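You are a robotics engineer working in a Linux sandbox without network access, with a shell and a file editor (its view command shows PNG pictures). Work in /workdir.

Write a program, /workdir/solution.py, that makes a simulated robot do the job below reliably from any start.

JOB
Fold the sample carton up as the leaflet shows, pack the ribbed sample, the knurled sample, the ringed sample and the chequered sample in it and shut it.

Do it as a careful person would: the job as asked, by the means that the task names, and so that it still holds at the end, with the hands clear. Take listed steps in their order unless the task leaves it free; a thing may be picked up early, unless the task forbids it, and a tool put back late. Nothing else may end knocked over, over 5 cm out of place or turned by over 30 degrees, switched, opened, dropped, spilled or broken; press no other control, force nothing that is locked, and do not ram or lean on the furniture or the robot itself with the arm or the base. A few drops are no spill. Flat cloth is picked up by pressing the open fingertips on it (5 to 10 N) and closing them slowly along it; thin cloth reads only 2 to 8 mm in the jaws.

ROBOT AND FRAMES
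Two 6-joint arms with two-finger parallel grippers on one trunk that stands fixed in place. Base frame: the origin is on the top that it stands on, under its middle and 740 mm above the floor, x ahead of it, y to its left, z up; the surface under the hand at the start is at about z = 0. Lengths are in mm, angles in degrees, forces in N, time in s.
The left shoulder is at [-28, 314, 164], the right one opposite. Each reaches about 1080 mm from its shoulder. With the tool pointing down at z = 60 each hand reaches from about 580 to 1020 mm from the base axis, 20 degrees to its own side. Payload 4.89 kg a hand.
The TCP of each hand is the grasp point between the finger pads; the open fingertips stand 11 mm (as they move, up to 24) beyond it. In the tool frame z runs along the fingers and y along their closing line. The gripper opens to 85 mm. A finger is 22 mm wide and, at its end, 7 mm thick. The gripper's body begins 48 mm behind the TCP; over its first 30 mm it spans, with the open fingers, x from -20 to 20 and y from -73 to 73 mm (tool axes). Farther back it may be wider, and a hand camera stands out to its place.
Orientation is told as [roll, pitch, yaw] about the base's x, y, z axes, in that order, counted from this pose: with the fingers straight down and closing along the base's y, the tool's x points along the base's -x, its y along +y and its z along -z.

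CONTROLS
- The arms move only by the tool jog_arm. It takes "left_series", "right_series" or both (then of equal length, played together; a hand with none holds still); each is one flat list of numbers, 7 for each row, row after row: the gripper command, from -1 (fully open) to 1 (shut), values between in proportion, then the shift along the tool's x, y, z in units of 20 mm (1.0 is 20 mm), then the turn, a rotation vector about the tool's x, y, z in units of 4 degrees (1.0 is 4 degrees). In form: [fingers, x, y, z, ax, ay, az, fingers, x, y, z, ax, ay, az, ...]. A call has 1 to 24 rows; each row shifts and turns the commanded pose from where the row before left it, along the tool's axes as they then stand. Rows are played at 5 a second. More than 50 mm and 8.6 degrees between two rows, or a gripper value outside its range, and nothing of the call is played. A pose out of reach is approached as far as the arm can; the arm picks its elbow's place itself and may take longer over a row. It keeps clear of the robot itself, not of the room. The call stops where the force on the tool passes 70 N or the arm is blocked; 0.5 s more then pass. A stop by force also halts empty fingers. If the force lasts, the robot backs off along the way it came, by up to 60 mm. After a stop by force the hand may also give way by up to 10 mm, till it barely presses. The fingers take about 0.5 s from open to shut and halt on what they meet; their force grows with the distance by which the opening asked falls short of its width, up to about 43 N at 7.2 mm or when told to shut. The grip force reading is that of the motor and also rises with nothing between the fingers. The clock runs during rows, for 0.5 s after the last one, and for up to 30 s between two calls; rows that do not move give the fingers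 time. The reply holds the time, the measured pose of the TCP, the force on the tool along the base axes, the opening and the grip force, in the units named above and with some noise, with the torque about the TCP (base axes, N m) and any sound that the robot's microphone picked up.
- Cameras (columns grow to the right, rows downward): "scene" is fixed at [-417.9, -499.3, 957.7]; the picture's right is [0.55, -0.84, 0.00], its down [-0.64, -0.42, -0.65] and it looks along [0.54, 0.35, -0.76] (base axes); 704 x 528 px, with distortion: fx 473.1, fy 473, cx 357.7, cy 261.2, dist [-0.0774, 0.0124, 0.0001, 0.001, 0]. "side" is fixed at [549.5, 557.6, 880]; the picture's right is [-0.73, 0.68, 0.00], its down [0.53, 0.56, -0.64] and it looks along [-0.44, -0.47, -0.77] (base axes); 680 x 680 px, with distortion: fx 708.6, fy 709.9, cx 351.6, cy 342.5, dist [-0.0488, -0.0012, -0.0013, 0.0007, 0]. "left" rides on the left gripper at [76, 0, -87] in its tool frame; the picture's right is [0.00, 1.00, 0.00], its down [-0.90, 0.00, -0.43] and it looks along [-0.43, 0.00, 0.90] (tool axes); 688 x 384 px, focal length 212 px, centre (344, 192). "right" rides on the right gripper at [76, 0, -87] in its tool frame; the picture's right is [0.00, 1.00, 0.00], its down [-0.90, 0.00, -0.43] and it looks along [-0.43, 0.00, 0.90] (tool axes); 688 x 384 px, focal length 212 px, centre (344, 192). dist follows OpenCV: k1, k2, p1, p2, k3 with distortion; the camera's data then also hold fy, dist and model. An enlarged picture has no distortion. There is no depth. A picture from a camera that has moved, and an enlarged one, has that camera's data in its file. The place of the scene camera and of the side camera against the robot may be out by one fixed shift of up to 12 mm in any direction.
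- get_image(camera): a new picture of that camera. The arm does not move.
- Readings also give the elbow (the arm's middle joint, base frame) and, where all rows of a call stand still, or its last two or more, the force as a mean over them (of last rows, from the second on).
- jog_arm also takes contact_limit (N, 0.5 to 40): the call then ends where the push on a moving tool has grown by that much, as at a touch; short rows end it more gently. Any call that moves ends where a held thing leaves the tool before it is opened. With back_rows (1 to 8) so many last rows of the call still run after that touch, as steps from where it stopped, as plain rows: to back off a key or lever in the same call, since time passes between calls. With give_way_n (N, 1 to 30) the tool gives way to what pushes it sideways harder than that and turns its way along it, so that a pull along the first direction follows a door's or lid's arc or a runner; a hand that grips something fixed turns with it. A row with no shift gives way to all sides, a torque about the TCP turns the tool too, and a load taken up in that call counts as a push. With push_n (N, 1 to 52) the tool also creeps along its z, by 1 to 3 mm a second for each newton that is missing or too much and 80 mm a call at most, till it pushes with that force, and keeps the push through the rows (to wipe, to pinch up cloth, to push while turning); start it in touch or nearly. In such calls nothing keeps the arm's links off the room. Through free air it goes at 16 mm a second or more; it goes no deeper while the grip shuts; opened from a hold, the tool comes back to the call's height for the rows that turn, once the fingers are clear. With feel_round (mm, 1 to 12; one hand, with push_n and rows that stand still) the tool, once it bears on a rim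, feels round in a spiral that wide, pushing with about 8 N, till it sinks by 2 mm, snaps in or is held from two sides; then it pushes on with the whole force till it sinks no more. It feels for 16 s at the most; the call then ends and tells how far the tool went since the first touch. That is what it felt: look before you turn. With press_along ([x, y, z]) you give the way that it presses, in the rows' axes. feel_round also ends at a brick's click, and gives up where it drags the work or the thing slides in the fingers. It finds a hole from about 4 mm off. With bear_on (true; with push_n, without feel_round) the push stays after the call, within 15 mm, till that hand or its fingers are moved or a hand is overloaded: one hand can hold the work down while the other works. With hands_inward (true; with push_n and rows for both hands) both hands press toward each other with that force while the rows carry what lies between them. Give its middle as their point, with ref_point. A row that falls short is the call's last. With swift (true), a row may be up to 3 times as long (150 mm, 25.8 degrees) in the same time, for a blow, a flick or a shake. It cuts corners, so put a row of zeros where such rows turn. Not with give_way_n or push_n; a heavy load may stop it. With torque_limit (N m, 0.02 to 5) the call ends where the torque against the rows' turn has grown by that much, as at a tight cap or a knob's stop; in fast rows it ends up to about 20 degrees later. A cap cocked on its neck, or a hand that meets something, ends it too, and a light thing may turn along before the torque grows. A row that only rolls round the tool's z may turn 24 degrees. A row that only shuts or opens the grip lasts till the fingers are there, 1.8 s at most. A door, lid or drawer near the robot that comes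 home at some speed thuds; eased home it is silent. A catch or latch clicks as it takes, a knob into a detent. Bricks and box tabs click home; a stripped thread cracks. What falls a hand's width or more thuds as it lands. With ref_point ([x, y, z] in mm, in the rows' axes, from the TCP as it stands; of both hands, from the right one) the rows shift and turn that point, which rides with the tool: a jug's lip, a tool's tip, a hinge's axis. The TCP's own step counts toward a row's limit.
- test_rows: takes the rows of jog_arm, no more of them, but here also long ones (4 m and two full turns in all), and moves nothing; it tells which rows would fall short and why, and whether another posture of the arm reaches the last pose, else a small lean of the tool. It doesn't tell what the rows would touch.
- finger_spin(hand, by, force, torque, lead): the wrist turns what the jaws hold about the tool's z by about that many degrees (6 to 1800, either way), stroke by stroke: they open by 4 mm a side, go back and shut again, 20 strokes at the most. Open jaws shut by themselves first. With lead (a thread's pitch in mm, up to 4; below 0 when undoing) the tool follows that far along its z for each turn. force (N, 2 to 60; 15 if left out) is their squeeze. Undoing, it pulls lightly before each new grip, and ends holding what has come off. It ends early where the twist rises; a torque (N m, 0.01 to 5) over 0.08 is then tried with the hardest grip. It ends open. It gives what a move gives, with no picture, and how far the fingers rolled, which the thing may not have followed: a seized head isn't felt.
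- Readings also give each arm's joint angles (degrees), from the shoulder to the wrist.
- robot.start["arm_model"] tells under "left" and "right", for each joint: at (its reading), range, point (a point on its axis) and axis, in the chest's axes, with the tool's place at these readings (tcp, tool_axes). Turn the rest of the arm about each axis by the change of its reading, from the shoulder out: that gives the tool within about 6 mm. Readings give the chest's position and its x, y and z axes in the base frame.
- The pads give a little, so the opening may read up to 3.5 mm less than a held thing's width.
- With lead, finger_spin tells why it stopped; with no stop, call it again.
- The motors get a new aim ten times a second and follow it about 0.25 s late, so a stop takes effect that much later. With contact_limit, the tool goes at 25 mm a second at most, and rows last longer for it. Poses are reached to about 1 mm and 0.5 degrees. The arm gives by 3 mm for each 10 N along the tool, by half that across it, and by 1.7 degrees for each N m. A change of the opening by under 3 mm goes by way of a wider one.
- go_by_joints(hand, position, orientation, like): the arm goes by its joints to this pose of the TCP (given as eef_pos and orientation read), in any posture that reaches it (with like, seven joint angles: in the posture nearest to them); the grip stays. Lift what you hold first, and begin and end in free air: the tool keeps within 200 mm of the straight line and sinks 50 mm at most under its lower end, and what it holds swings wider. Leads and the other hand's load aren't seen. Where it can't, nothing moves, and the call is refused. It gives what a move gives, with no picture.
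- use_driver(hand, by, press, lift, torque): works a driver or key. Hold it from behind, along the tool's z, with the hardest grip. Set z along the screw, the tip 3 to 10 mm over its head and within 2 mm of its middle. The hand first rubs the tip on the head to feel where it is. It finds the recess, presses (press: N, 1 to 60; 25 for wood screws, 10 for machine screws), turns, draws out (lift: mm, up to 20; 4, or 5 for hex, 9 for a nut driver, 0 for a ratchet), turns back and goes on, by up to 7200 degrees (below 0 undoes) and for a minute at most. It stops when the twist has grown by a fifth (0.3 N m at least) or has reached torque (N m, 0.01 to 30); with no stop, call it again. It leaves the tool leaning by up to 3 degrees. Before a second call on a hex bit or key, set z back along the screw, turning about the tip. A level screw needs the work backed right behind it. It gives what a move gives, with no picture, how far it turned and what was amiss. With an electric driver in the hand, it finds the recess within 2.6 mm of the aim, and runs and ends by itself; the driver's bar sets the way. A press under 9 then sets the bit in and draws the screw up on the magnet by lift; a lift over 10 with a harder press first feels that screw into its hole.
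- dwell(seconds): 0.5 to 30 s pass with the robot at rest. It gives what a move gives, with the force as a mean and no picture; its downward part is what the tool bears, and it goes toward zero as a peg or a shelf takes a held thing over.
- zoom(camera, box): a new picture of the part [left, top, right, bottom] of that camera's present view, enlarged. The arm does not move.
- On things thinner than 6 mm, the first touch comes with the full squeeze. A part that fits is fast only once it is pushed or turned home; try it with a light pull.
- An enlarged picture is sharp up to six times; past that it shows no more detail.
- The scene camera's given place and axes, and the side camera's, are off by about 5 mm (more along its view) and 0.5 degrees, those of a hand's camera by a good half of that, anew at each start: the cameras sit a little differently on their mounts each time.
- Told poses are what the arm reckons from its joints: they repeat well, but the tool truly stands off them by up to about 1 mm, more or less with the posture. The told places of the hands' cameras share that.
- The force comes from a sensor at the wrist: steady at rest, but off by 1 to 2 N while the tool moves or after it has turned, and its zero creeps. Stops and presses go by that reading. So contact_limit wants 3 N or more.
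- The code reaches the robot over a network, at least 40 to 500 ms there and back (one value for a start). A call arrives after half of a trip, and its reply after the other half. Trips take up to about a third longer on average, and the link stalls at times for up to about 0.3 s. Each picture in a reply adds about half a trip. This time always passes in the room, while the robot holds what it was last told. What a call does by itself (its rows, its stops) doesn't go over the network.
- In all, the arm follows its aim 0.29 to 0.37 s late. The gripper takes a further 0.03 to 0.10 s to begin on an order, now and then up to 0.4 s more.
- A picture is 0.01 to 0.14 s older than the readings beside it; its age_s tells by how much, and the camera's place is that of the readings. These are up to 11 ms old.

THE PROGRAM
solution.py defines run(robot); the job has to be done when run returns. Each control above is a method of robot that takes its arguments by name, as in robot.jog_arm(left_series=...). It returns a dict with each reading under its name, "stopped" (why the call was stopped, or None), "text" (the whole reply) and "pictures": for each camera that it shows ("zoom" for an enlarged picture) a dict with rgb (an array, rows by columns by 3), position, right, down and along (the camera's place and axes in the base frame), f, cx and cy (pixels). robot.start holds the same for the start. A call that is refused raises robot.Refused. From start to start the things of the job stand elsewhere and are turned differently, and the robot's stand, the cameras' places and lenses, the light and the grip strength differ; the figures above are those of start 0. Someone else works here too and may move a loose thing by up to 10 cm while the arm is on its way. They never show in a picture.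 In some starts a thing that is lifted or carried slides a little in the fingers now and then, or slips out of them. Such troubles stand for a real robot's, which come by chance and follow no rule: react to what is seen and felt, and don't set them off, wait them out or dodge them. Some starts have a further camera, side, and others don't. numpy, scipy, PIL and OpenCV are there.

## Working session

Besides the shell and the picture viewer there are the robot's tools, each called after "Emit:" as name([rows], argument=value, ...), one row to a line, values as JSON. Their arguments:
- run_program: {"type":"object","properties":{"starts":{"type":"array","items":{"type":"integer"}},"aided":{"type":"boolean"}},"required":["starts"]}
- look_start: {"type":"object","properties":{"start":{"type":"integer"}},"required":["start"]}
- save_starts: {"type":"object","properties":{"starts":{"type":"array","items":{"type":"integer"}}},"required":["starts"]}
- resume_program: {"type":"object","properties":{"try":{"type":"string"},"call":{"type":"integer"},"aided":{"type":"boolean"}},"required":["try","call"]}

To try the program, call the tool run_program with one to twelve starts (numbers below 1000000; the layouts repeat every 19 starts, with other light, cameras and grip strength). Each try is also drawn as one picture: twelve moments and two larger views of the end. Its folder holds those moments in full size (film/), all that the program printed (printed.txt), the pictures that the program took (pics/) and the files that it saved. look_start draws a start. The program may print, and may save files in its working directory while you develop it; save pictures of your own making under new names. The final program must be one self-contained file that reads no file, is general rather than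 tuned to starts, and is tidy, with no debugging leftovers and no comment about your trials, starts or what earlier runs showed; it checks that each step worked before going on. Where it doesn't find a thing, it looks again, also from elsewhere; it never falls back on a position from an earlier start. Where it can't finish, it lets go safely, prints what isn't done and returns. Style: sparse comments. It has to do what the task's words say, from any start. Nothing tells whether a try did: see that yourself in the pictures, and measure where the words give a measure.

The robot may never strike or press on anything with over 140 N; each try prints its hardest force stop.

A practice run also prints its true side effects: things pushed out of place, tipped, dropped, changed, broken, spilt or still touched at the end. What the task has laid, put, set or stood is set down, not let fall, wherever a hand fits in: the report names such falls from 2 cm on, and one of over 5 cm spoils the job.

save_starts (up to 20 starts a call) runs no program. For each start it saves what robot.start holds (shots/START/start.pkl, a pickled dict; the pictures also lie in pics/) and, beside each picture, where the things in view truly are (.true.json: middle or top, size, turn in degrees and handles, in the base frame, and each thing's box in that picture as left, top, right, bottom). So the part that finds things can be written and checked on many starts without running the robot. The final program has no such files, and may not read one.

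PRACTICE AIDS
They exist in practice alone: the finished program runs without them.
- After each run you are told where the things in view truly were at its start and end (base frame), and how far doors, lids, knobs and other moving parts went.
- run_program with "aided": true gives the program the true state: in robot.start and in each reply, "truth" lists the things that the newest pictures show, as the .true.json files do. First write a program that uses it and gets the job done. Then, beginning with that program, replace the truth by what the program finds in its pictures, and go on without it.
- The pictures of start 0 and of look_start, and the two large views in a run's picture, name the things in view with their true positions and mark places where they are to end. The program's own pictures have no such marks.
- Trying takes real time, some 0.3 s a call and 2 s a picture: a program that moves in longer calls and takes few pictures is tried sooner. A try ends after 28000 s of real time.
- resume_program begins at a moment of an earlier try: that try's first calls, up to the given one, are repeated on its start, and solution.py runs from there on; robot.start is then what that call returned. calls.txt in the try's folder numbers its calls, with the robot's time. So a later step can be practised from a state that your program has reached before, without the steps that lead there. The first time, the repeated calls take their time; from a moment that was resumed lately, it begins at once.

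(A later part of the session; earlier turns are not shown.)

```bash
cd /workdir; cat act.py plan.py
```

```text
PARK = {h: pose(V(400, 540 * s, 310), tool(-X)) for h, s in SIDE.items()}
SWERVES = [(high, level(a) * d + Z * z) for high, d, z in (
    (85, 0, 0), (85, 45, 0), (85, 100, 0), (170, 0, 0), (85, 90, 140), (265, 0, 0), (265, 80, 0), (345, 0, 0))
    for a in range(0, 360 if d else 1, 45)]


class Cell(Hands):
    """Takes the hands past each other, the carton and the things on the table."""

    def __init__(self, robot):
        super().__init__(robot)
        self.blocks, self.shape = [], Shape({})
        self.holder = self.loaded = self.place = self.picked = None
        self.wary = 0

    def free(self, A, blocks=None):
        return np.min([A.room(), A.hand[:, 0, 0] + 85] + [block_gap(A.all, b) for b in blocks or self.blocks], 0)

    def room(self, h, path, other=None, place=None, loaded=False):
        A = path.arm(h)
        r = [self.free(A)]
        if other is not None:
            r.append(apart(A, other.arm(OTHER[h])) - self.wary)
        if place is not None:
            # A raised lid stands less exactly than the walls do, and gets twice the room.
            tall = len(self.shape.tall) > 0
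            clear = self.shape.gap(to_carton(place, A.all[:, 4:] if tall else A.end)) + 6
            r += [clear, clear / (1 + tall)]
        if loaded:
            load = np.c_[path.tip + Z * 8, np.full(len(path), 30)][:, None]
            r += [self.shape.gap(to_carton(place, load)), gap(load, MAST), gap(load, A.root)]
        return np.min(r, 0)

    def route(self, h, a, b, high, swerve):
        a1, b1 = (p.shifted(Z * max(0, high - p.tip[0, 2])) for p in (a, b))
        q = (a1 + b1).arm(h).q
        n = 2 + int(abs(q[1] - q[0]).max() / 7) + 3 * swerve.any()
        P, R = arm_fk(h, np.linspace(q[0], q[1], n))
        w = np.linspace(a.w[0], b.w[0], n)
        tip = P + R[:, :, 2] * tip_z(w)[:, None] + np.sin(np.linspace(0, np.pi, n))[:, None] * swerve
        tip[:, 0], tip[:, 2] = np.minimum(tip[:, 0], 530), np.maximum(tip[:, 2], high)
        return (a + a1 + Path(zip(tip, R, w))[1:] + b).dense()

    def best_route(self, h, a, b, *around):
        best = None
        for high, swerve in SWERVES:
            path = self.route(h, a, b, high, swerve)
            r = self.room(h, path, *around)
            gone = np.r_[0, np.cumsum(np.linalg.norm(np.diff(path.tip, axis=0), axis=1))]
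            grace = np.maximum(12 - r[0] - gone / 12, (12 - r[-1] - (gone[-1] - gone) / 12) * (r[-1] > 0))
            score = (r + np.maximum(grace, 0)).min()
            if best is None or score > best[0]:
                best = score, path
            if score >= 10 or r[-1] < 0:
                break
        return best

    def legs(self, goals):
        """How the hands get to their goals: together if that is clear, else in turn, else by way of their rest."""
        options = []
        if len(goals) == 2:
            routes = {h: self.best_route(h, self.at[h], g, None, self.place, h == self.loaded) for h, g in goals.items()}
            paths = evened({h: p for h, (_, p) in routes.items()})
            A, B = (p.arm(h) for h, p in paths.items())
            abreast = apart(A, B)
            lagged = min(abreast.min(), gap(A.all[1:], B.all[:-1]).min(), gap(A.all[:-1], B.all[1:]).min()) - 10 - self.wary
            lagged += max(0, 22 - min(abreast[0], abreast[-1]))
            options.append((min(lagged, *(s for s, _ in routes.values())), [paths]))
        moves, known = list(goals.items()), {}
        rests = [r for r in ([], ['left'], ['right'], ['left', 'right'], ['right', 'left']) if {*r} <= {*goals} - {self.loaded}]
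        for order in ([(h, PARK[h]) for h in rest] + moves[::k] for rest in rests for k in (1, -1)):
            if options and options[-1][0] >= 8:
                break
            at, steps, score = dict(self.at), [], 99
            for h, g in order:
                key = id(at[h]), id(g), id(at[OTHER[h]])
                s, path = known[key] = known.get(key) or self.best_route(h, at[h], g, at[OTHER[h]], self.place, h == self.loaded)
                at[h], score = g, min(score, s)
                steps.append({h: path})
            options.append((score, steps))
        score, steps = max(options, key=lambda o: o[0])
        if score < -3 - self.wary:
            raise Failed('there is no clear way for the arms')
        return steps

    def arrange(self, goals):
        """Takes the hands to their goals, with more room each time that the robot finds a leg too tight."""
        try:
            for self.wary in (0, 15, 35):
                if all(self.travel(paths) for paths in self.legs(goals)):
                    return
        finally:
            self.wary = 0
        raise Failed('the arms would not get through')

    def travel(self, paths):
        if not self.possible(paths):
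            return False
        stop = self.play({h: p[1:] + p[-1] for h, p in paths.items()}, carrying=bool(self.loaded))
        if stop and 'fell short' in stop:
            reached = {h: np.linalg.norm(p.tip - self.at[h].tip, axis=1).argmin() for h, p in paths.items()}
            self.play({h: p[reached[h]::-1] for h, p in paths.items()})
        elif stop:
            raise Failed(stop)
        for h in paths:
            self.at[h] = self.read(h)
        return not stop

    def lower(self, goals):
        self.must({h: g.shifted(Z * 22) for h, g in goals.items()}, step=22)
        self.must({h: g[[0, 0]] for h, g in goals.items()}, step=5, contact_limit=12)

    def hold(self, h, force):
        spot, self.holder = self.at[h].tip[0], h
        self.must({h: self.at[h][[0] * 8]}, push_n=force, bear_on=True, press_along=(-self.at[h].R[0, 2]).tolist())
        if abs(self.at[h].tip[0, 2] - spot[2] + 5) > 10:
            raise Failed('the holding finger is not on the carton')

    def release(self):
        h, self.holder = self.holder, None
        if h:
            self.play({h: self.at[h].shifted(Z * 12 - self.at[h].R[0, :, 2] * 20)}, step=12)
            self.at[h] = self.read(h)

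    def set_down(self):
        """Lowers the sample till it is borne, and lets go of it."""
        h, at = self.loaded, self.at[self.loaded]
        stop = self.play({h: at.shifted(Z * (-2 - at.tip[0, 2] - tip_corner(at.R[0], -Z)[2]))}, step=2, contact_limit=3, carrying=True)
        if stop and 'fell short' in stop and self.at[h].tip[0, 2] > 20:
            raise Failed('the sample cannot be set down here')
        self.loaded = None
        self.play({h: self.at[h].shifted(Z * .5).opened(54)[[0, 0, 0]]})
        self.play({h: self.at[h].shifted(Z * 75)}, step=25)

    def retreat(self):
        """Lets go of whatever the hands touch; the holder goes last."""
        if self.loaded and self.width(self.loaded) > self.at[self.loaded].w[0] + 3:
            with suppress(Failed):
                self.arrange({self.loaded: self.picked.shifted(Z * 62)})
            self.set_down()
        for h in sorted(SIDE, key=lambda h: h == self.holder):
            at = self.at[h] = self.read(h)
            if at.tip[0, 2] < 180:
                if 1.5 < self.width(h) < 60 and h != self.holder:
                    at = at.opened(max(34, self.width(h) + 10))
                    self.play({h: at[[0, 0, 0]]})
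                if self.play({h: at.shifted(-at.R[0, :, 2] * 65)}, step=15):
                    self.play({h: self.at[h].shifted(Z * 55)}, step=15)
                self.at[h] = self.read(h)
        self.holder = self.loaded = None

    def bear(self, h, start, out, push):
        """Feels for the table and then a panel's edge near start; tells their offset and how far the hand gives."""
        near = start.shifted(out * 8)
        idle, dz = self.force(h), 0.
        for _ in range(4):
            dz -= 1.8
            self.must({h: near.shifted(Z * dz)[[0, 0]]}, step=1.1)
            felt = (self.force(h) - idle)[2]
            if felt > 2:
                break
        dz += felt / 3.5 + .2
        self.must({h: near.shifted(Z * dz)})
        self.play({h: start.shifted(Z * dz - out * 6)}, step=2, contact_limit=3)
        felt = 0.
        for _ in range(4):
            self.must({h: self.at[h].shifted(out * (felt - push) / 3.8)[[0, 0]]})
            felt = (self.force(h) - idle) @ out
            if felt > .8 * push:
                break
        offset = self.at[h].tip[0] - start.tip[0] + out * felt / 4
        if felt < push / 2 or abs(offset @ out) > 8:
            raise Failed('the edge is not felt where it was seen')
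        return offset, felt / 4


POSTS = ((0, 0, 47, 4, 75), (0, 0, 80, 70, 150), (-25, 0, 55, 150, 400), (60, 420, 84, 4, 400), (60, -420, 84, 4, 400),
         (159, 307, 74, 100, 400))
HOLDS = [(tool(level(cam), level(way), tilt), tilt) for tilt in (0, 15, 30, 42) for way in range(0, 360 if tilt else 1, 45)
         for cam in range(0, 360, 90)]
BEHIND_TIPS = [i for i in range(18) if i not in (0, 5)]


class Holds:
    """The ways a shut finger can press on the given spots without meeting a raised panel."""

    def __init__(self, spots, shapes):
        holds = [(V(*s) - Z * tip_corner(R, -Z)[2], R, 0., k, tilt) for k, s in enumerate(spots) for R, tilt in HOLDS
                 if tilt < 40 or s[2] > 3]
        hands = Path(x[:3] for x in holds).arm('left').hand
        free = np.min([s.gap(hands[:, BEHIND_TIPS]) - 6 for s in shapes] + [s.gap(hands + (0, 0, 8, 0)) for s in shapes], 0) > 4
        holds = [x for x, ok in zip(holds, free) if ok]
        self.spots, self.poses, self.balls = spots, Path(x[:3] for x in holds), hands[free]
        self.spot, self.tilt = np.array([x[3:] for x in holds]).T


class Task:
    """One fold: the paths that would do it, the spots that hold the carton meanwhile, the shapes it goes through."""

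    def __init__(self, name, ways, shapes, then=(), then_costs=(), then_args=()):
        self.name, self.shapes, self.then, self.then_costs, self.then_args = name, shapes, then, then_costs, then_args
        self.tall = np.vstack([s.tall for s in shapes])
        self.then_keys = then and joined(then)
        self.ways = sorted(ways, key=lambda w: w['cost'])
        for k, w in enumerate(self.ways):
            w.update(keys=w['path'].dense(60, 25).few(12), name=(name, k))
        self.keys = joined(w['keys'] for w in self.ways)
        self.cuts = np.cumsum([0] + [len(w['keys']) for w in self.ways])
        self.holds = Holds(sorted({s for w in self.ways for s in w['spots']}), shapes)

    def off_lid(self, balls, at):
        """How far the tall parts of the carton keep off rows of balls."""
        if not len(self.tall):
            return np.full(len(balls), 99.)
        return gap(balls, np.c_[to_base(at, self.tall), np.full(len(self.tall), 4)])

    def partners(self, way):
        """The holds that suit a way and keep clear of its hand."""
        if 'partners' not in way:
            i = np.flatnonzero(np.isin(self.holds.spot, [self.holds.spots.index(s) for s in way['spots']]))
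            for hand in way['keys'].arm('left').hand:
                i = i[gap(self.holds.balls[i], hand) > 3]
            way['partners'] = i
        return way['partners']


class Packing:
    """The grips on a sample that stands at the height z, and the poses that set it into the free slots."""

    def __init__(self, name, z, shape, slots):
        self.name, self.shapes = name, [shape]
        tilts = 0, 15, -15, 30, -30
        self.grips = joined(sample_pose(Z * z, level(90 * k), tilt) for tilt in tilts for k in range(4))
        self.puts = joined(sample_pose(p, across * s, tilt) for tilt in tilts for p, across in slots for s in (1, -1))
        grip_tilt, put_tilt = np.repeat(tilts, 4), np.repeat(tilts, 2 * len(slots))
        self.slant, self.clear = abs(grip_tilt[:, None] - put_tilt), shape.gap(self.puts.opened(54).arm('left').hand) > 0
        self.cost = 4 * self.slant + abs(put_tilt) / 2 + np.arange(len(put_tilt)) // 2 % len(slots) * 3


def pinches(shape):
    """The ways the open fingers can straddle a raised wall to take the carton along."""
    walls = [(X * s * 82.5, Y) for s in (1, -1) if shape['side', s] > 70]
    if shape['inner'] > 80 and shape['front'] > 80:
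        walls.append((Y * 83, X))
    grips = Path((p + along * d + Z * 28, tool(along * cam, along, tilt), 36.)
                 for p, along in walls for d in (0, 32, -32) for cam in (1, -1) for tilt in (0, 15, -15, 30, -30))
    return grips[shape.gap(grips.arm('left').hand) > 0]


class Planner(Cell):
    """Chooses where the carton is to lie for a fold, which hand folds and how the other holds it down."""

    def __init__(self, robot):
        super().__init__(robot)
        self.tried, self.samples, self.setbacks = Counter(), {}, 0

    def carton_room(self, shape, at):
        """How far the carton, at each of these places, keeps off the things and posts around it."""
        at = np.reshape(at, (-1, 3))
        xy = (shape.rim[:, 0] + 1j * shape.rim[:, 1]) * np.exp(1j * np.radians(at[:, 2:])) + at[:, :1] + 1j * at[:, 1:2]
        z = shape.rim[:, 2]
        balls = np.stack([xy.real, xy.imag, z + 0 * xy.real, 0 * xy.real], -1).astype(np.float32)
        d = [block_gap(balls, b) for b in self.blocks] + [at[:, 0] - 5, 450 - xy.imag.max(1)]
        d += [abs(xy[:, (z > low) & (z < high)] - x - 1j * y).min(1, initial=999) - r for x, y, r, low, high in POSTS]
        return np.min(d, 0)

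    def slides(self, a, b):
        n = 2 + int(max(np.hypot(*(b - a)[:2]) / 10, abs(b - a)[2] / 2))
        room = self.carton_room(self.shape, np.linspace(a, b, n))
        return room.min() >= min(7, room[0] - .5)

    def places(self, margin, fine):
        """The places that the carton can be slid to, nearest first, and the place before each on its way."""
        cell = V(20, 20, 7.5) / fine
        steps = np.mgrid[-17 * fine:17 * fine + 1, -19 * fine:19 * fine + 1, -20 * fine:20 * fine + 1].reshape(3, -1).T
        steps = steps[(steps[:, 2] == 0) | bool(self.shape.raised)]
        steps = steps[np.linalg.norm(steps, axis=1).argsort()]
        grid = self.place + steps * cell
        keep = ((grid > (10, -40, -110)) & (grid < (340, 340, 60))).all(1) | ~steps.any(1)
        grid, steps = grid[keep], steps[keep]
        room = np.concatenate([self.carton_room(self.shape, g) for g in np.array_split(grid, 20)])
        keep = room >= np.minimum(margin, room[0] - .5 + np.linalg.norm(steps * cell, axis=1) / 12)
        grid, steps = grid[keep], steps[keep]
        a, b = cKDTree(steps).query_pairs(1.8, output_type='ndarray').T
        cost = np.linalg.norm((grid[a] - grid[b]) * (1, 1, 1.5), axis=1)
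        far, before = dijkstra(csr_matrix((cost, (a, b)), (len(grid),) * 2), False, 0, True)
        order = far.argsort()[:np.isfinite(far).sum()]
        return grid, order[steps[order, 2] % 2 == 0], before

    def fit(self, task, at, need, cross):
        """The cheapest pair of way and hold with that much room, at one place of the carton."""
        found = []
        for W, H in (('left', 'right'), ('right', 'left')):
            A = task.keys.placed(at).arm(W)
            room = np.minimum.reduceat(np.minimum(self.free(A), task.off_lid(A.root[:, 4:10], at)), task.cuts[:-1])
            B = None
            for k in np.flatnonzero(room >= need):
                way, rows = task.ways[k], slice(task.cuts[k], task.cuts[k + 1])
                if abs(np.diff(A.q[rows], axis=0)).max() > 120 or self.tried[way['name'], W] > 1:
                    continue
                if task.then and self.follow(task, way, W, at)[0] < need:
                    continue
                if B is None:
                    B = task.holds.poses.placed(at).arm(H)
                    held = np.min([self.free(B), gap(B.end, B.root) - 34, B.hand[:, 0, 0] + 53, task.off_lid(B.all[:, 4:-18], at)], 0)
                    cost = abs(B.q - PARK[H].arm(H).q).max(1) / 8 + task.holds.tilt / 3
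                i = task.partners(way)
                crossed = (B.hand[:, -4, 1] - A.hand[rows, -4, 1].mean()) * SIDE[W]
                i = i[(held[i] >= need) & (crossed[i] < cross)]
                r = np.minimum(held[i], room[k])
                for balls in A.all[rows]:
                    r = np.minimum(r, gap(B.all[i], balls))
                    i, r = i[r >= need], r[r >= need]
                if len(i):
                    c = cost[i] + way['cost'] - 1.5 * np.minimum(r, 25) + abs(A.q[rows][0] - PARK[W].arm(W).q).max() / 8
                    c += np.clip(crossed[i] + 60, 0, 250) / 3 + 40 * self.tried[way['name'], W]
                    j = c.argmin()
                    found.append((c[j], task, W, way, task.holds.poses[i[j]], r[j]))
                    if sum(f[2] == W for f in found) >= 4:
                        break
        for f in sorted(found, key=lambda f: f[0])[:3]:
            if self.reachable({f[2]: f[3]['path'][0].placed(at), OTHER[f[2]]: f[4].placed(at)}):
                return f

    def fit_sample(self, task, at, need, _):
        """The cheapest hand, grip and slot with that much room, at one place of the carton."""
        found, samples = [], self.samples_with(at)
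        picks, puts = task.grips.opened(64).placed(samples.pop(task.name)), task.puts.opened(54).placed(at)
        others = [(x, y, yaw, 23, 23, z + 18, 0) for x, y, yaw, z in samples.values()]
        # Where room is short, the sample may come down on one edge first.
        pairs = task.clear & (task.slant <= 15 * (need < 8))
        for h in SIDE:
            A, B, rest = picks.arm(h), puts.arm(h), PARK[OTHER[h]].arm(OTHER[h])
            close = np.min([self.shape.gap(to_carton(at, A.end))] + [block_gap(A.hand, b) for b in others], 0)
            room = np.min([self.free(A, self.blocks[:1]), apart(A, rest), 15 + 2 * close - 99 * (close < 0), self.past_lid(A, at)], 0)
            room = np.minimum(room[:, None], np.min([self.free(B), apart(B, rest), self.past_lid(B, at)], 0))
            cost = task.cost - 2 * np.minimum(room, 25) + abs(A.q[:, None] - B.q).max(2) / 12
            found += [(cost[i, j] + 30 * self.tried[task.name, h, i], h, i, j) for i, j in np.argwhere(pairs & (room >= need))]
        for cost, h, i, j in sorted(found)[:4]:
            a, b = picks[i].shifted(Z * 62), puts[j].shifted(Z * 75)
            if min(self.best_route(h, a, b, PARK[OTHER[h]], at, True)[0], self.best_route(h, PARK[h], a, PARK[OTHER[h]], at)[0]) > 4:
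                return cost, task, h, i, j

    def past_lid(self, A, at):
        """How far the hand keeps off the raised lid on its way down to these poses."""
        return np.min([self.shape.gap(to_carton(at, A.all[:, 4:] + (0, 0, z, 0)), LID) for z in (0, 25, 50, 75)], 0) - 6

    def samples_with(self, place):
        """Where the samples stand (x, y, yaw, z) once the carton, with those in it, is at this place."""
        samples = dict(self.samples)
        for name, (x, y, yaw, z) in self.samples.items():
            p = to_carton(self.place, V(x, y, z))
            if abs(p[:2]).max() < 75:
                samples[name] = V(*to_base(place, p)[:2], yaw + place[2] - self.place[2], z)
        return samples

    def follow(self, task, way, W, at):
        """The best second part of a task for the hand that held the carton, and its room."""
        H = OTHER[W]
        B, stay = task.then_keys.placed(at).arm(H), way['stay'].placed(at).arm(W).all
        room = [self.free(B), task.off_lid(B.root[:, 4:10], at)] + [gap(B.all, balls) for balls in stay]
        room = np.min(room, 0).reshape(len(task.then), -1).min(1)
        turn = abs(B.q - self.at[H].arm(H).q).max(1).reshape(len(task.then), -1)[:, 0]
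        return room.max(), (turn / 20 - np.minimum(room, 22) + 3 * np.maximum(6 - room, 0) + task.then_costs).argsort()

    def reachable(self, goals):
        return any(all(self.best_route(h, PARK[h], goals[h], other)[0] > 6 for h, other in ((a, PARK[b]), (b, goals[a])))
                   for a, b in (('left', 'right'), ('right', 'left')))

    def plan(self, tasks, fit, moves):
        """The nearest place of the carton at which one of the tasks can be done, and the way there."""
        more, maps = 6 * min(2, self.setbacks), {(2, 0): (self.place[None], [0], None)}
        for need, cross, most, kind in ((max(2, 8 + more - 3 * moves), 60 + 50 * moves, 1, (2, 0)), (14 + more, 40, 260, (9, 1)),
                                        (7, 60, 600, (9, 1)), (4, 140, 600, (9, 1)), (4, 500, 2500, (1, 2)), (0, 500, 1200, (1, 1))):
            grid, order, before = maps[kind] = maps.get(kind) or self.places(*kind)
            fits = np.array([np.min([self.carton_room(s, grid[order]) for s in t.shapes], 0) > kind[0] + 1 for t in tasks])
            for k in np.flatnonzero(fits.any(0))[:most]:
                found = [f for f in (fit(t, grid[order[k]], need, cross) for t, ok in zip(tasks, fits[:, k]) if ok) if f]
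                if found:
                    way = [order[k]]
                    while way[0]:
                        way.insert(0, before[way[0]])
                    return min(found, key=lambda f: f[0])[1:], grid[way]
        raise Failed('the arms cannot get at the %s' % (tasks[0].name,))

    def straighten(self, way):
        """The same way of the carton in few legs and even steps."""
        out, i = [way[0]], 0
        while i < len(way) - 1:
            j = max(j for j in range(i + 1, len(way)) if j == i + 1 or self.slides(way[i], way[j]))
            n = 1 + int(max(np.hypot(*(way[j] - way[i])[:2]) / 14, abs(way[j] - way[i])[2] / 3))
            out += list(np.linspace(way[i], way[j], n + 1)[1:])
            i = j
        return out

    def grip_for(self, way):
        """The hand and grip that take the carton farthest along its way, and how far."""
        grips = pinches(self.shape) if self.shape.raised else Holds(BASE_SPOTS, [self.shape]).poses
        found = []
        for h in SIDE:
            arms = [grips.placed(at).arm(h) for at in way]
            parked = PARK[OTHER[h]].arm(OTHER[h])
            room = np.array([np.min([self.free(A), apart(A, parked), self.shape.gap(to_carton(at, A.root[:, 4:10]))], 0)
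                             for A, at in zip(arms, way)])
            smooth = abs(np.diff([A.q for A in [arms[0]] + arms], axis=0)).max(2) < 40
            good = np.cumprod((room > 6) & smooth, 0)
            cost = -99 * good.sum(0) - np.minimum(np.where(good, room, 99).min(0), 25) - 60 * grips.R[:, 2, 2] ** 2
            cost += abs(arms[0].q - self.at[h].arm(h).q).max(1) / 10
            if not self.shape.raised:
                cost += np.linalg.norm(grips.tip[:, :2], axis=1) / 2
            found += [(cost[i], h, grips[i], good[:, i].sum()) for i in cost.argsort()[:6]]
        for _, h, grip, n in sorted(found, key=lambda f: f[0]):
            if n > 1 and self.best_route(h, PARK[h], grip.placed(self.place), PARK[OTHER[h]])[0] > 4:
                return h, grip, n
        raise Failed('no hand can move the carton')
```

```bash
cd /workdir; cat kin.py; cat st.py; cat seq.sh; cat pm.py; cat dbg.py; cat drys.sh; cat mkres.py res.py; head -c 600 res_tab.py
```

```text
# The arms

LIMITS = np.array([[-170, 170], [-95, 112], [2, 164], [-66, 273], [-170, 170], [-175, 175]], float)


def arm_ik(h, P, R):
    """Elbow-up joint angles (N, 6), a reach mask and the link points for TCP poses."""
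    s = SIDE[h]
    foot = V(60, 420 * s, 164)
    z = R[:, :, 2]
    w = P - z * 242
    r = np.hypot(w[:, 0] - foot[0], w[:, 1] - foot[1])
    a = np.arctan2(w[:, 1] - foot[1], w[:, 0] - foot[0]) + s * np.arcsin(134 / np.maximum(r, 135))
    d = np.stack([np.cos(a), np.sin(a), 0 * a], 1)
    n = np.stack([-d[:, 1], d[:, 0], 0 * a], 1)
    a5 = np.cross(z, n)
    a5 /= np.maximum(np.linalg.norm(a5, axis=1), 1e-6)[:, None]
    w1 = w - a5 * 100
    x, y = dot(w1 - foot, d), w1[:, 2] - foot[2]
    c = (x * x + y * y - 425 ** 2 - 392 ** 2) / (2 * 425 * 392)
    ok = (r > 136) & (abs(c) < 1)
    c = np.clip(c, -1, 1)
    q3 = np.arccos(c)
    q2 = np.arctan2(x, y) - np.arctan2(392 * np.sin(q3), 425 + 392 * c)
    q4 = q2 + q3 + np.pi / 2 - np.arctan2(dot(a5, d), a5[:, 2])
    q5 = np.arccos(np.clip(-s * dot(z, n), -1, 1))
    q6 = -s * np.arctan2(dot(R[:, :, 1], a5), -dot(R[:, :, 0], a5))
    q = np.degrees(np.stack([-s * a, q2, q3, q4, q5, q6], 1))
    q[:, 0] = (q[:, 0] + 180) % 360 - 180
    q[:, 3] = (q[:, 3] + 76) % 360 - 76
    elbow = foot + 425 * (d * np.sin(q2)[:, None] + Z * np.cos(q2)[:, None])
    return q, ok, (foot + 0 * w, -s * n, elbow, w1, w, a5)


def arm_fk(h, q):
    s = SIDE[h]
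    q1, q2, q3, q4, q5, q6 = np.radians(q).T[:, :, None]
    d = X * np.cos(q1) - Y * s * np.sin(q1)
    m = s * np.cross(d, Z)
    along = lambda a: d * np.sin(a) + Z * np.cos(a)
    a5 = along(q2 + q3 + np.pi / 2 - q4)
    z = m * np.cos(q5) + along(q2 + q3 + np.pi - q4) * np.sin(q5)
    x = -a5 * np.cos(q6) + s * np.cross(z, a5) * np.sin(q6)
    P = V(60, 420 * s, 164) + 425 * along(q2) + 392 * along(q2 + q3) + 134 * m + 100 * a5 + 242 * z
    return P, np.stack([x, np.cross(z, x), z], 2)


def tip_z(w):
    return np.interp(w, [0, 20, 42, 65, 85], [24, 23.6, 21.7, 17.3, 11])


def hand_balls(w):
    t, f, B = tip_z(w), w / 85, []
    for s in (-1, 1):
        B += [[0, s * (w / 2 + 2), t - 10, 11], [0, s * (w / 2 + 2), t - 26, 12], [0, s * (w / 2 + 17), t - 50, 17],
              [0, s * (39 + 27 * f), -45 - 18 * f, 15], [0, s * (53 + 11 * f), -64 - 21 * f, 14]]
    B += [[0, 0, -62, 20], [0, 22, -82, 22], [0, -22, -82, 22], [0, 0, -120, 39], [0, 0, -150, 39],
          [-43, 0, -103, 23], [78, 0, -102, 22], [52, 0, -117, 14]]
    return np.array(B, float)


def chain(a, b, r, n):
    t = np.linspace(0, 1, n)[:, None]
    c = a[..., None, :] + (b - a)[..., None, :] * t
    return np.concatenate([c, np.full(c.shape[:-1] + (1,), r)], -1).astype(np.float32)


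class Arm:
    """An arm at N poses, as rows of balls (x, y, z, radius)."""

    def __init__(self, h, P, R, w=0.):
        P, R = np.reshape(P, (-1, 3)), np.reshape(R, (-1, 3, 3))
        self.q, self.ok, (foot, m, e, w1, wc, a5) = arm_ik(h, P, R)
        z = R[:, :, 2]
        H = np.stack([hand_balls(x) for x in w]) if np.ndim(w) else hand_balls(w)[None]
        c = H[..., :3] @ R.transpose(0, 2, 1) + P[:, None]
        self.hand = np.concatenate([c, H[..., 3:] + 0 * c[..., :1]], -1).astype(np.float32)
        cat = lambda *a: np.concatenate(a, 1)
        self.root = cat(chain(foot - Z * 130, foot + Z * 15, 68, 4), chain(foot + m * 50, foot + m * 150, 74, 3),
                        chain(foot + m * 138, e + m * 138, 66, 9)[:, 1:])
        self.fore = cat(chain(e + m * 150, e + m * 75, 98, 1), chain(e + m * 75, e, 70, 2), chain(e + m * 7, w1 - m * 134, 55, 10)[:, 1:])
        self.wrist = cat(chain(w1 - m * 140, w1, 43, 4), chain(w1 + a5 * 45, wc, 43, 2), chain(wc - z * 20, wc + z * 65, 41, 3))
        self.end = cat(self.wrist, self.hand)
        self.all = cat(self.root, self.fore, self.end)

    def room(self):
        """Millimetres to spare from the arm's own limits and links, the mast, the table and the wall behind it."""
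        joints = np.minimum(self.q - LIMITS[:, 0], LIMITS[:, 1] - self.q).min(1)
        bent = np.minimum(self.q[:, 4], 180 - self.q[:, 4]) - 15
        r = np.min([4 * joints, 4 * bent, gap(self.end, self.root) - 25, gap(self.hand, self.fore) - 13,
                    gap(self.all[:, 7:], MAST), (self.wrist[..., 2] - self.wrist[..., 3]).min(1) - 10,
                    665 - (self.all[..., 0] + self.all[..., 3]).max(1)], 0)
        return np.where(self.ok, r, -200)


def gap(A, B):
    a, b = A[..., :3], np.swapaxes(B[..., :3], -1, -2)
    d2 = (a * a).sum(-1)[..., None] + (b * b).sum(-2)[..., None, :] - 2 * (a @ b)
    return (np.sqrt(np.maximum(d2, 0)) - A[..., 3:] - B[..., None, :, 3]).min((-1, -2))


def apart(A, B):
    """Room between the two arms; their thick links want more of it."""
    return np.min([gap(A.all, B.all), gap(A.end, B.all[:, :28]) - 12, gap(A.all[:, :28], B.end) - 12], 0)


MAST = np.vstack([chain(V(0, 0, 20), V(0, 0, 70), 47, 2), chain(V(-90, 0, 108), V(50, 0, 108), 32, 6),
                  chain(V(0, 0, 120), V(-150, 0, 770), 25, 20), [(-120, 0, 830, 80)]])


def block_gap(B, block):
    """Distance of balls to a block (x, y, yaw, half length, half depth, height, run of its sloping front)."""
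    x, y, yaw, hl, hd, top, run = block
    c, s = math.cos(math.radians(yaw)), math.sin(math.radians(yaw))
    dx, dy = B[..., 0] - x, B[..., 1] - y
    a, b, z = dx * c + dy * s, dy * c - dx * s, B[..., 2]
    out = np.maximum(abs(b) - hd, z - top)
    out = np.maximum(out, (z * run - (b + hd) * top) / math.hypot(top, run))
    side = abs(a) - hl
    d = np.where((out > 0) & (side > 0), np.hypot(out, side), np.maximum(out, side))
    return (d - B[..., 3]).min(-1)
# state tool: fake robot at a given state
import sys; sys.path.insert(0,"/workdir")
import sys; sys.argv=[sys.argv[0],'0','0','0']
src=open('/workdir/dry.py').read().split("import os; os.chdir")[0]
exec(src)
from solution import *
import solution as S
def state(lay,place,folds,samples):
    global f
    f=Fake(lay); b=S.Job(S.Spy(f)); f.job=b
    b.blocks=list(LAYS[lay][1]); b.place=V(*place); b.latched=True
    b.shape=Shape({**DOUBLE_WALL,'flap':54,('wing',1):92,('wing',-1):91,'back':36.5,'lid':-.8,**folds})
    b.samples={k:V(*v) for k,v in samples.items()}
    sh,pl_=b.shape,b.place; b.shape=Shape({}); b.place=None; b.arrange(PARK); b.shape,b.place=sh,pl_
    return b
def from_pic(b,h,f):
    j=json.load(open(f)); axes=np.array([j[k] for k in ('right','down','along')]); R=axes.T@LENS
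    u,_,vt=np.linalg.svd(R); R=u@vt; tcp=V(*j['position'])-R@EYE
    sh,pl_=b.shape,b.place; b.shape=Shape({}); b.place=None
    b.play({h:pose(tcp+R[:,2]*24,R)}); b.shape,b.place=sh,pl_
import cv2
def pview(run,name,table=None):
    f='/workdir/runs/%s/pics/%s'%(run,name); j=json.load(open(f+'.json')); j['rgb']=cv2.imread(f+'.png')[:,:,::-1].copy()
    axes=np.array([j[k] for k in ('right','down','along')]); R=axes.T@LENS; tcp=V(*j['position'])-R@EYE
    hb=hand_balls(j.get('w',0.)); hb[:,:3]=hb[:,:3]@R.T+tcp
    cam=Camera()
    v=View(cam,j,np.vstack([hb,MAST]))
    return v
def draw(v,place,shape,col=(0,255,0),im=None):
    im=v.picture['rgb'][:,:,::-1].copy() if im is None else im
    for n,p in PANELS.items():
        c=v.project(to_base(place,shape.points(n,p[3]))); cv2.polylines(im,[np.int32(c*8)],True,col,1,cv2.LINE_AA,3)
    return im
def mont(g,cols):
    g=list(g)+[0*g[0]]*(-len(g)%cols); cv2.imwrite('/workdir/tmp/v.png',np.vstack([np.hstack(g[i:i+cols]) for i in range(0,len(g),cols)]))
OPEN=Shape({**DOUBLE_WALL,'flap':54,('wing',1):92,('wing',-1):91,'back':36.,'lid':0.01})
import glob,os
def calib(run,place):
    zs=[os.path.basename(f)[:-4] for f in sorted(glob.glob('/workdir/runs/%s/pics/*zoom.png'%run))][:6]
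    cams={h:Camera() for h in SIDE}; vs=[]
    for k,n in enumerate(zs):
        v=pview(run,n); v.camera=cams['left' if k<3 else 'right']; vs.append(v)
    p,_=fit_carton(vs,V(*place),Shape({}),[],(24,20,10,6,4,3,2,2),[*cams.values()])
    print(zs,p,[round(edges_found([v],p,Shape({}))[0],2) for v in vs],{h:c.error for h,c in cams.items()})
    return cams
def locate(v,shape,creases=('back','lid','flap')):
    eye=v.pose[0]; best=None; ax=v.pose[1]
    a=np.degrees(np.arctan2(ax[0][1],ax[0][0]))-90
    for psi in (a,a+180):
        c=V(*eye[:2],0)+rv(Z,psi)@V(0,95,0); p0=V(c[0],c[1],psi)
        g=hunt([v],'card',silhouette(v,p0,shape),p0,(140,140),50,12,3)
        if g is None: continue
        p,s=read_carton(v,g,shape,list(creases),DOUBLE_WALL); e=edges_found([v],p,s)[0]
        if best is None or e>best[0]: best=e,p,s
    return best
# seq.sh run : one line per attempt (between zooms)
awk '{k=substr($4,1,1); d=$2-t; t=$2; if(k=="j") s=s sprintf("%.1f ",d); else if(k=="z"){print $1": "s; s=""} else s=s toupper(k)" "}' runs/$1/calls.txt
import sys,cv2,numpy as np,glob,os
# pm.py run cols W from to [kind] -> tmp/v.png
run,cols,W,a,b=sys.argv[1],*map(int,sys.argv[2:6]); kind=sys.argv[6] if len(sys.argv)>6 else ''
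g=[]
for f in sorted(glob.glob('/workdir/runs/%s/pics/*%s.png'%(run,kind))):
    n=int(os.path.basename(f).split('_')[0])
    if a<=n<=b:
        im=cv2.imread(f); im=cv2.resize(im,(W,W*384//688),interpolation=cv2.INTER_AREA)
        cv2.putText(im,os.path.basename(f)[:-4],(4,14),0,.5,(0,255,255),1,cv2.LINE_AA); g.append(im)
g+=[0*g[0]]*(-len(g)%cols)
cv2.imwrite('/workdir/tmp/v.png',np.vstack([np.hstack(g[i:i+cols]) for i in range(0,len(g),cols)]))


import pickle, time, sys, traceback
np.set_printoptions(precision=1, suppress=True, linewidth=200)
DRY = False
LAYS=[((20.0, 165.0, -15.0), [(410.0, 188.0, -100.0, 210.0, 96.5, 270.0, 146.0), (199.1, -230.9, -154.9, 158.0, 45.0, 25.0, 0.0)]), ((167.0, 182.0, -30.0), [(478.0, 69.0, -104.0, 210.0, 96.5, 270.0, 146.0), (289.3, -255.1, -168.1, 158.0, 45.0, 25.0, 0.0)]), ((72.0, 180.0, -24.0), [(449.0, 85.0, -80.0, 210.0, 96.5, 270.0, 146.0), (287.6, -299.3, 29.4, 158.0, 45.0, 25.0, 0.0)]), ((35.0, 168.0, 4.0), [(425.0, 103.0, -81.0, 210.0, 96.5, 270.0, 146.0), (133.3, -263.7, 170.4, 158.0, 45.0, 25.0, 0.0)]), ((41.0, 228.0, 17.0), [(454.0, 117.0, -88.0, 210.0, 96.5, 270.0, 146.0), (213.1, -295.5, -77.3, 158.0, 45.0, 25.0, 0.0)]), ((175.0, 230.0, -6.0), [(480.0, 76.0, -91.0, 210.0, 96.5, 270.0, 146.0), (166.0, -232.5, 148.5, 158.0, 45.0, 25.0, 0.0)]), ((210.0, 164.0, -1.0), [(453.0, 102.0, -86.0, 210.0, 96.5, 270.0, 146.0), (309.6, -293.2, 159.5, 158.0, 45.0, 25.0, 0.0)]), ((47.0, 225.0, -29.0), [(385.0, 34.0, -100.0, 210.0, 96.5, 270.0, 146.0), (130.7, -290.5, -8.8, 158.0, 45.0, 25.0, 0.0)]), ((89.0, 235.0, 25.0), [(400.0, 143.0, -83.0, 210.0, 96.5, 270.0, 146.0), (253.0, -264.9, 61.2, 158.0, 45.0, 25.0, 0.0)]), ((83.0, 182.0, -22.0), [(461.0, 125.0, -90.0, 210.0, 96.5, 270.0, 146.0), (298.6, -253.9, -164.5, 158.0, 45.0, 25.0,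 0.0)]), ((80.0, 219.0, -2.0), [(443.0, 68.0, -72.0, 210.0, 96.5, 270.0, 146.0), (159.5, -274.2, 3.3, 158.0, 45.0, 25.0, 0.0)]), ((110.0, 233.0, -13.0), [(443.0, 93.0, -88.0, 210.0, 96.5, 270.0, 146.0), (290.3, -269.0, -28.8, 158.0, 45.0, 25.0, 0.0)]), ((72.0, 182.0, -12.0), [(492.0, 83.0, -75.0, 210.0, 96.5, 270.0, 146.0), (282.5, -291.5, 168.9, 158.0, 45.0, 25.0, 0.0)]), ((37.0, 165.0, -8.0), [(390.0, 105.0, -97.0, 210.0, 96.5, 270.0, 146.0), (206.3, -242.9, -26.3, 158.0, 45.0, 25.0, 0.0)]), ((15.0, 216.0, -7.0), [(437.0, 119.0, -100.0, 210.0, 96.5, 270.0, 146.0), (152.0, -231.7, -171.7, 158.0, 45.0, 25.0, 0.0)]), ((171.0, 216.0, 12.0), [(426.0, 121.0, -77.0, 210.0, 96.5, 270.0, 146.0), (230.2, -247.8, -3.5, 158.0, 45.0, 25.0, 0.0)]), ((102.0, 204.0, 11.0), [(453.0, 14.0, -99.0, 210.0, 96.5, 270.0, 146.0), (116.5, -241.1, -177.5, 158.0, 45.0, 25.0, 0.0)]), ((66.0, 236.0, 34.0), [(465.0, 109.0, -91.0, 210.0, 96.5, 270.0, 146.0), (291.6, -219.8, -160.2, 158.0, 45.0, 25.0, 0.0)]), ((29.0, 201.0, 11.0), [(450.0, 109.0, -78.0, 210.0, 96.5, 270.0, 146.0), (150.3, -244.8, 164.5, 158.0, 45.0, 25.0, 0.0)])]
NAMES = {'front': 'front wall', 'top': 'wall top', 'inner': 'inner wall', 'back': 'back wall', 'lid': 'lid', 'flap': 'lid flap'}
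for s, c in ((1, 'left'), (-1, 'right')):
    NAMES['side', s] = c + ' side'; NAMES['wing', s] = c + ' lid wing'; NAMES['ear', s, 1] = c + ' front ear'; NAMES['ear', s, -1] = c + ' back ear'
def parts(r): return {t['name'].replace('sample carton ', ''): t for t in r.get('truth', [])}
def angles(r): return ' '.join('%s=%.0f' % (''.join(w[0] for w in k.split()) if k != 'lid' else k, t['now']) for k, t in sorted(parts(r).items()) if abs(t.get('now', 0)) > 2)
def pl(r):
    t = parts(r).get('sample carton')
    return t and V(*t['centre'][:2], t['yaw'] % 360 - 180)

import builtins
def print(*a):
    if DRY or str(a[0]).startswith('Not done'): builtins.print(*a)
    if str(a[0]).startswith('Not done') and sys.exc_info()[0] not in (None, Failed): builtins.print(traceback.format_exc()[-300:])
    if not DRY:
        with open('log.txt', 'a') as f: builtins.print(*a, file=f)

class Spy:
    """wraps the robot: remembers the newest reply and all truth seen"""
    def __init__(s, robot): s.r = robot; s.start = robot.start; s.Refused = robot.Refused; s.now = robot.start; s.n = 0; s.known = parts(robot.start); s.fmax = 0
    def __getattr__(s, k):
        def f(**a):
            r = getattr(s.r, k)(**a); s.now = r; s.n += 1; s.known.update(parts(r))
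            if r.get('stopped') and 'changed by' not in r['stopped']: print('   STOP', s.n, r['stopped'][:90])
            if r.get('heard') and not DRY: print('   heard', s.n, r['heard'])
            for h in SIDE:
                if h + '_wrist_force' in r and k == 'jog_arm' and h + '_series' in a and 'push_n' not in a: s.fmax = max(s.fmax, np.linalg.norm(r[h + '_wrist_force']))
            return r
        return f

def log(b, *a):
    print('[%d t%.0f]' % (b.robot.n, b.last['time_s']), *a)
def wrap(cls, name, before=None, after=None):
    f = getattr(cls, name)
    def g(b, *a, **k):
        if before: before(b, *a, **k)
        t = time.process_time(); r = f(b, *a, **k); b.cpu = time.process_time() - t
        if after: after(b, r, *a, **k)
        return r
    setattr(cls, name, g)
def keep(b, v, h, *a):
    v.hand = h; v.truth = b.robot.now.get('truth'); v.n = b.robot.n; v.at = {h: tuple(b.read(h))[0] for h in SIDE}
def save(b, kind, views, **more):
    if DRY: return
    pickle.dump(dict(kind=kind, place=b.place, folds=b.shape.folds, samples=dict(b.samples), blocks=b.blocks, known=b.robot.known, more=more, cams={h: (c.error, c.table) for h, c in b.cameras.items()}, latched=b.latched,
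                     views=[dict(hand=v.hand, balls=v.balls, truth=v.truth, at=v.at, n=v.n, picture={k: v.picture[k] for k in ('rgb', 'position', 'right', 'down', 'along', 'f', 'cx', 'cy')}) for v in views]),
                open('d%03d_%s.pkl' % (b.robot.n, kind), 'wb'))
wrap(Eyes, 'picture', after=keep)
wrap(Planner, 'plan', after=lambda b, r, *a: log(b, 'plan', r[0][0].name, r[0][1], r[1][-1], 'cost %.0f room %.0f' % (r[0][2]['cost'], r[0][4]) if len(r[0]) == 5 else r[0][0].grips.R[r[0][2], :, 2], 'legs %d cpu %.0f' % (len(r[1]), b.cpu)))
wrap(Cell, 'bear', after=lambda b, r, *a: log(b, '  bear', to_carton((0, 0, b.place[2]), r[0]), '%.0f N' % (r[1] * 4)))
_play = Hands.play
def play(b, paths, **k):
    r = _play(b, paths, **k)
    if r and 'fell short' in r and k.get('step') != 12:
        print('   SHORT', b.robot.n, r, {h: b.read(h).arm(h).q[0].round(1).tolist() for h in SIDE}, [l[60:170] for l in b.last['text'].split('\n') if 'out of reach' in l])
    return r
Hands.play = play
def traced(name, keys):
    f = getattr(Job, name)
    def g(b, *a):
        b.trace = keys.split()
        if not DRY: print('  >', name, a[1] if len(a) > 1 else a[0], {h: (to_carton(b.place, p.tip[0]).round().tolist(), (rv(Z, -b.place[2]) @ p.R[0, :, 2]).round(1).tolist()) for h, p in b.at.items()})
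        try: return f(b, *a)
        finally: b.trace = None
    setattr(Job, name, g)
for n, k in (('roll_front', 'fw wt iw'), ('raise_lid', 'bw lid'), ('shut_lid', 'bw lid lf llw rlw'), ('pack_sample', '')): traced(n, k)
def after_play(b, r, paths, **k):
    if getattr(b, 'trace', None) is None or DRY: return
    a = ' '.join(x for x in angles(b.last).split() if x.split('=')[0] in b.trace); p = pl(b.last)
    print('    ~', b.robot.n, *['%s %s F%s w%.1f' % (h[0], to_carton(b.place, b.read(h).tip[0]).round().astype(int).tolist(), (rv(Z, -b.place[2]) @ b.force(h)).round().astype(int).tolist(), b.width(h)) for h in SIDE if h in paths or h == b.holder],
          '' if p is None or abs(p - b.place).max() < 2 else 'MOVED %s' % to_carton((0, 0, b.place[2]), p - b.place).round(), a, (r or '')[:50])
wrap(Hands, 'play', after=after_play)
def short(k): return ''.join(w[0] for w in NAMES[k].split()) if k != 'lid' else k
def on_measure(b, r, view, guess):
    save(b, 'look', [view], creases=b.creases, guess=guess, result=(r[0], r[1], r[2].folds))
    found, place, shape = r; t = {'truth': view.truth or []}; p = pl(t); P = parts(t)
    bad = ' '.join('%s=%.0f/%.0f' % (short(k), shape[k], P[n]['now']) if n in P else '%s=%.0f' % (short(k), shape[k]) for k, n in NAMES.items()
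                   if k in b.creases or n in P and abs(P[n]['now'] - shape[k]) > 7)
    log(b, 'look', view.hand[0], '%.2f' % found, place, 'moved', (place - b.place).round(), 'err', None if p is None else place - p, bad, 'Fmax %.0f cpu %.0f' % (b.robot.fmax, b.cpu)); b.robot.fmax = 0
wrap(Eyes, 'measure', after=on_measure)
_score = Outline.score
def score(o, inner=1):
    r = _score(o, inner)
    if not inner: JOB[0].flush = o.view; JOB[0].scores = getattr(JOB[0], 'scores', []) + [round(float(r))]
    return r
Outline.score = score
def on_flush(b, r):
    if DRY: return
    t = {'truth': b.flush.truth or []}; p = pl(t); save(b, 'flush', [b.flush])
    log(b, 'flush', r, b.scores, 'eye', to_carton(b.place, b.flush.pose[0]).round(), None if p is None else b.place - p, [x for x in angles(t).split() if x[:2] in ('li', 'bw', 'lf')]); b.scores = []
wrap(Eyes, 'lid_is_flush', after=on_flush)
wrap(Eyes, 'find_leaflet', before=lambda b, views: b.place is None and save(b, 'stock', views))
wrap(Eyes, 'take_stock', after=lambda b, r, views: log(b, 'stock', r, [np.round(x[:3]).tolist() for x in b.blocks], 'cpu %.0f' % b.cpu))
wrap(Eyes, 'calibrate', after=lambda b, r: log(b, 'calibrated', b.place, {h: c.error for h, c in b.cameras.items()}))
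def on_sample(b, r, views, name, near, span):
    t = parts({'truth': views[0].truth or []}).get(name + ' sample'); s = b.samples.get(name)
    if span > 64 and len(views) == 1: save(b, 'spot', views, name=name, near=near, span=span)
    inside = t and b.place is not None and abs(to_carton(b.place, V(*t['centre']))[:2]).max() < 80
    if span > 64 or r or inside:
        log(b, '  sample', name, r, s if span > 64 or s is None else to_carton(b.place, s[[0, 1, 3]]), 'err', t and s is not None and V(*(s[:2] - t['centre'][:2]), (s[2] - t['yaw'] + 45) % 90 - 45, s[3] - t['foot_top_z'][0]))
wrap(Eyes, 'find_sample', after=on_sample)
_moved = carton_moved
def carton_moved(views, place, shape):
    r = _moved(views, place, shape); p = pl({'truth': views[-1].truth or []})
    if r or p is not None and abs(p - place).max() > 4:
        print('   hover', views[-1].n, r, None if p is None else p - place); save(JOB[0], 'hover', views)
    return r
JOB = []
wrap(Eyes, '__init__', after=lambda b, *a: JOB.append(b))
_run = run
def run(robot):
    r = Spy(robot)
    _run(r)
    print('END', r.n, angles({'truth': list(r.known.values())}))
# drys.sh "layouts" [from [to]]
export OMP_NUM_THREADS=1 OPENBLAS_NUM_THREADS=1
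for i in $1; do rm -f tmp/dry/$i.txt; touch tmp/dry/$i.txt; done
echo $1 | tr ' ' '\n' | timeout 575 xargs -P2 -I{} sh -c "python3 -u dry.py {} $2 $3 > tmp/dry/{}.txt 2>&1"
for i in $1; do echo "$i: carries $(grep -c 'legs [2-9]\|legs 1[0-9]' tmp/dry/$i.txt) minroom $(grep -o 'room [-0-9]*' tmp/dry/$i.txt | sort -k2 -n | head -1) $(grep -h 'again\|Not done\|Error\|END' tmp/dry/$i.txt | cut -c1-90 | uniq -c | tr -s ' ' | tr '\n' '|')"; done
import sys,pickle,re,glob,os
# mkres.py run start lookcall step  -> adds state to res_tab.py ; resume at lookcall-1
run,start,call,step=sys.argv[1:5]; call=int(call); D=f'runs/{run}_start{start}'
d=pickle.load(open(f'{D}/d{call:03d}_look.pkl','rb'))
t=[l.split()[1] for l in open(D+'/calls.txt') if l.split()[0]==str(call-1)][0]
extra=sys.argv[5] if len(sys.argv)>5 else '{}'
row=(int(start)%19,d['place'].tolist(),{**d['folds'],**eval(extra)},{k:v.tolist() for k,v in d['samples'].items()},int(step),f'{run}_start{start} call {call-1}')
open('res_tab.py','a').write(f'RES[{t}] = {row}\n'); print(row[-1],t,row[2])

def resumed(robot):
    lay, place, folds, samples, step, _ = RES[min(RES, key=lambda t: abs(t - robot.start['time_s']))]
    b = Job(Spy(robot)); b.blocks = LAYS[lay][1]; b.place = V(*place); b.shape = Shape(folds); b.samples = {k: V(*v) for k, v in samples.items()}
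    for h in SIDE:
        if b.width(h) < 3.5: b.at[h] = b.read(h, 0.)
        if h not in robot.start['pictures']: robot.start['pictures'][h] = dict(f=212.2, cx=344., cy=192., rgb=np.zeros((384, 688, 3)))
    p = pl(robot.start)
    if p is not None: b.place = p
    return b, step
def trace(b, keys='fw wt iw', rows=24):
    """logs after every call; rows < 24 splits the paths"""
    play = b.play
    def one(paths, **k):
        r = play(paths, **k); a = ' '.join(x for x in angles(b.last).split() if x.split('=')[0] in keys.split()); p = pl(b.last)
        builtins.print(b.robot.n, *['%s %s F%s w%.1f' % (h[0], to_carton(b.place, b.read(h).tip[0]), (rv(Z, -b.place[2]) @ b.force(h)).round().astype(int), b.width(h)) for h in paths],
                       '' if p is None or abs(p - b.place).max() < 2 else 'MOVED %s' % to_carton((0, 0, b.place[2]), p - b.place), a, b.last.get('heard') or '', (r or '')[:60])
        return r
    def split(paths, **k):
        if rows >= 24 or len(paths) > 1 or k: return one(paths, **k)
        (h, p), = paths.items()
        for i in range(0, len(p), rows):
            r = one({h: p[i:i + rows]})
            if r: return r
    b.play = split
def untrace(b): del b.play
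RES = {}
RES[509.5] = (7, [41.0, 165.0, -92.0], {('side', 1): 87.5, ('ear', 1, 1): 85.0, ('ear', 1, -1): 82.9, ('side', -1): 87.6, ('ear', -1, -1): 82.7, ('ear', -1, 1): 86.1, 'front': 16.2, 'top': 7, 'inner': 7}, {'ribbed': [242.0, -308.0, 84.0, 7.0], 'knurled': [167.0, -296.0, 79.0, 7.0], 'ringed': [92.0, -284.0, 83.0, 7.0], 'chequered': [17.0, -273.0, 79.0, 7.0]}, 4, '053_start26 call 192')
RES[394.6] = (6, [118.0, 144.0, 29.0], {('side', -1): 87.5, ('ear', -1, 1): 83, ('ear', -1, -1): 84.9, ('side', 1): 87.6, ('ear', 1, 1): 83.7, ('ear', 1, -1): 84.4}, {'ribbed': [204.0, -254.0, -108.0, 7.
```

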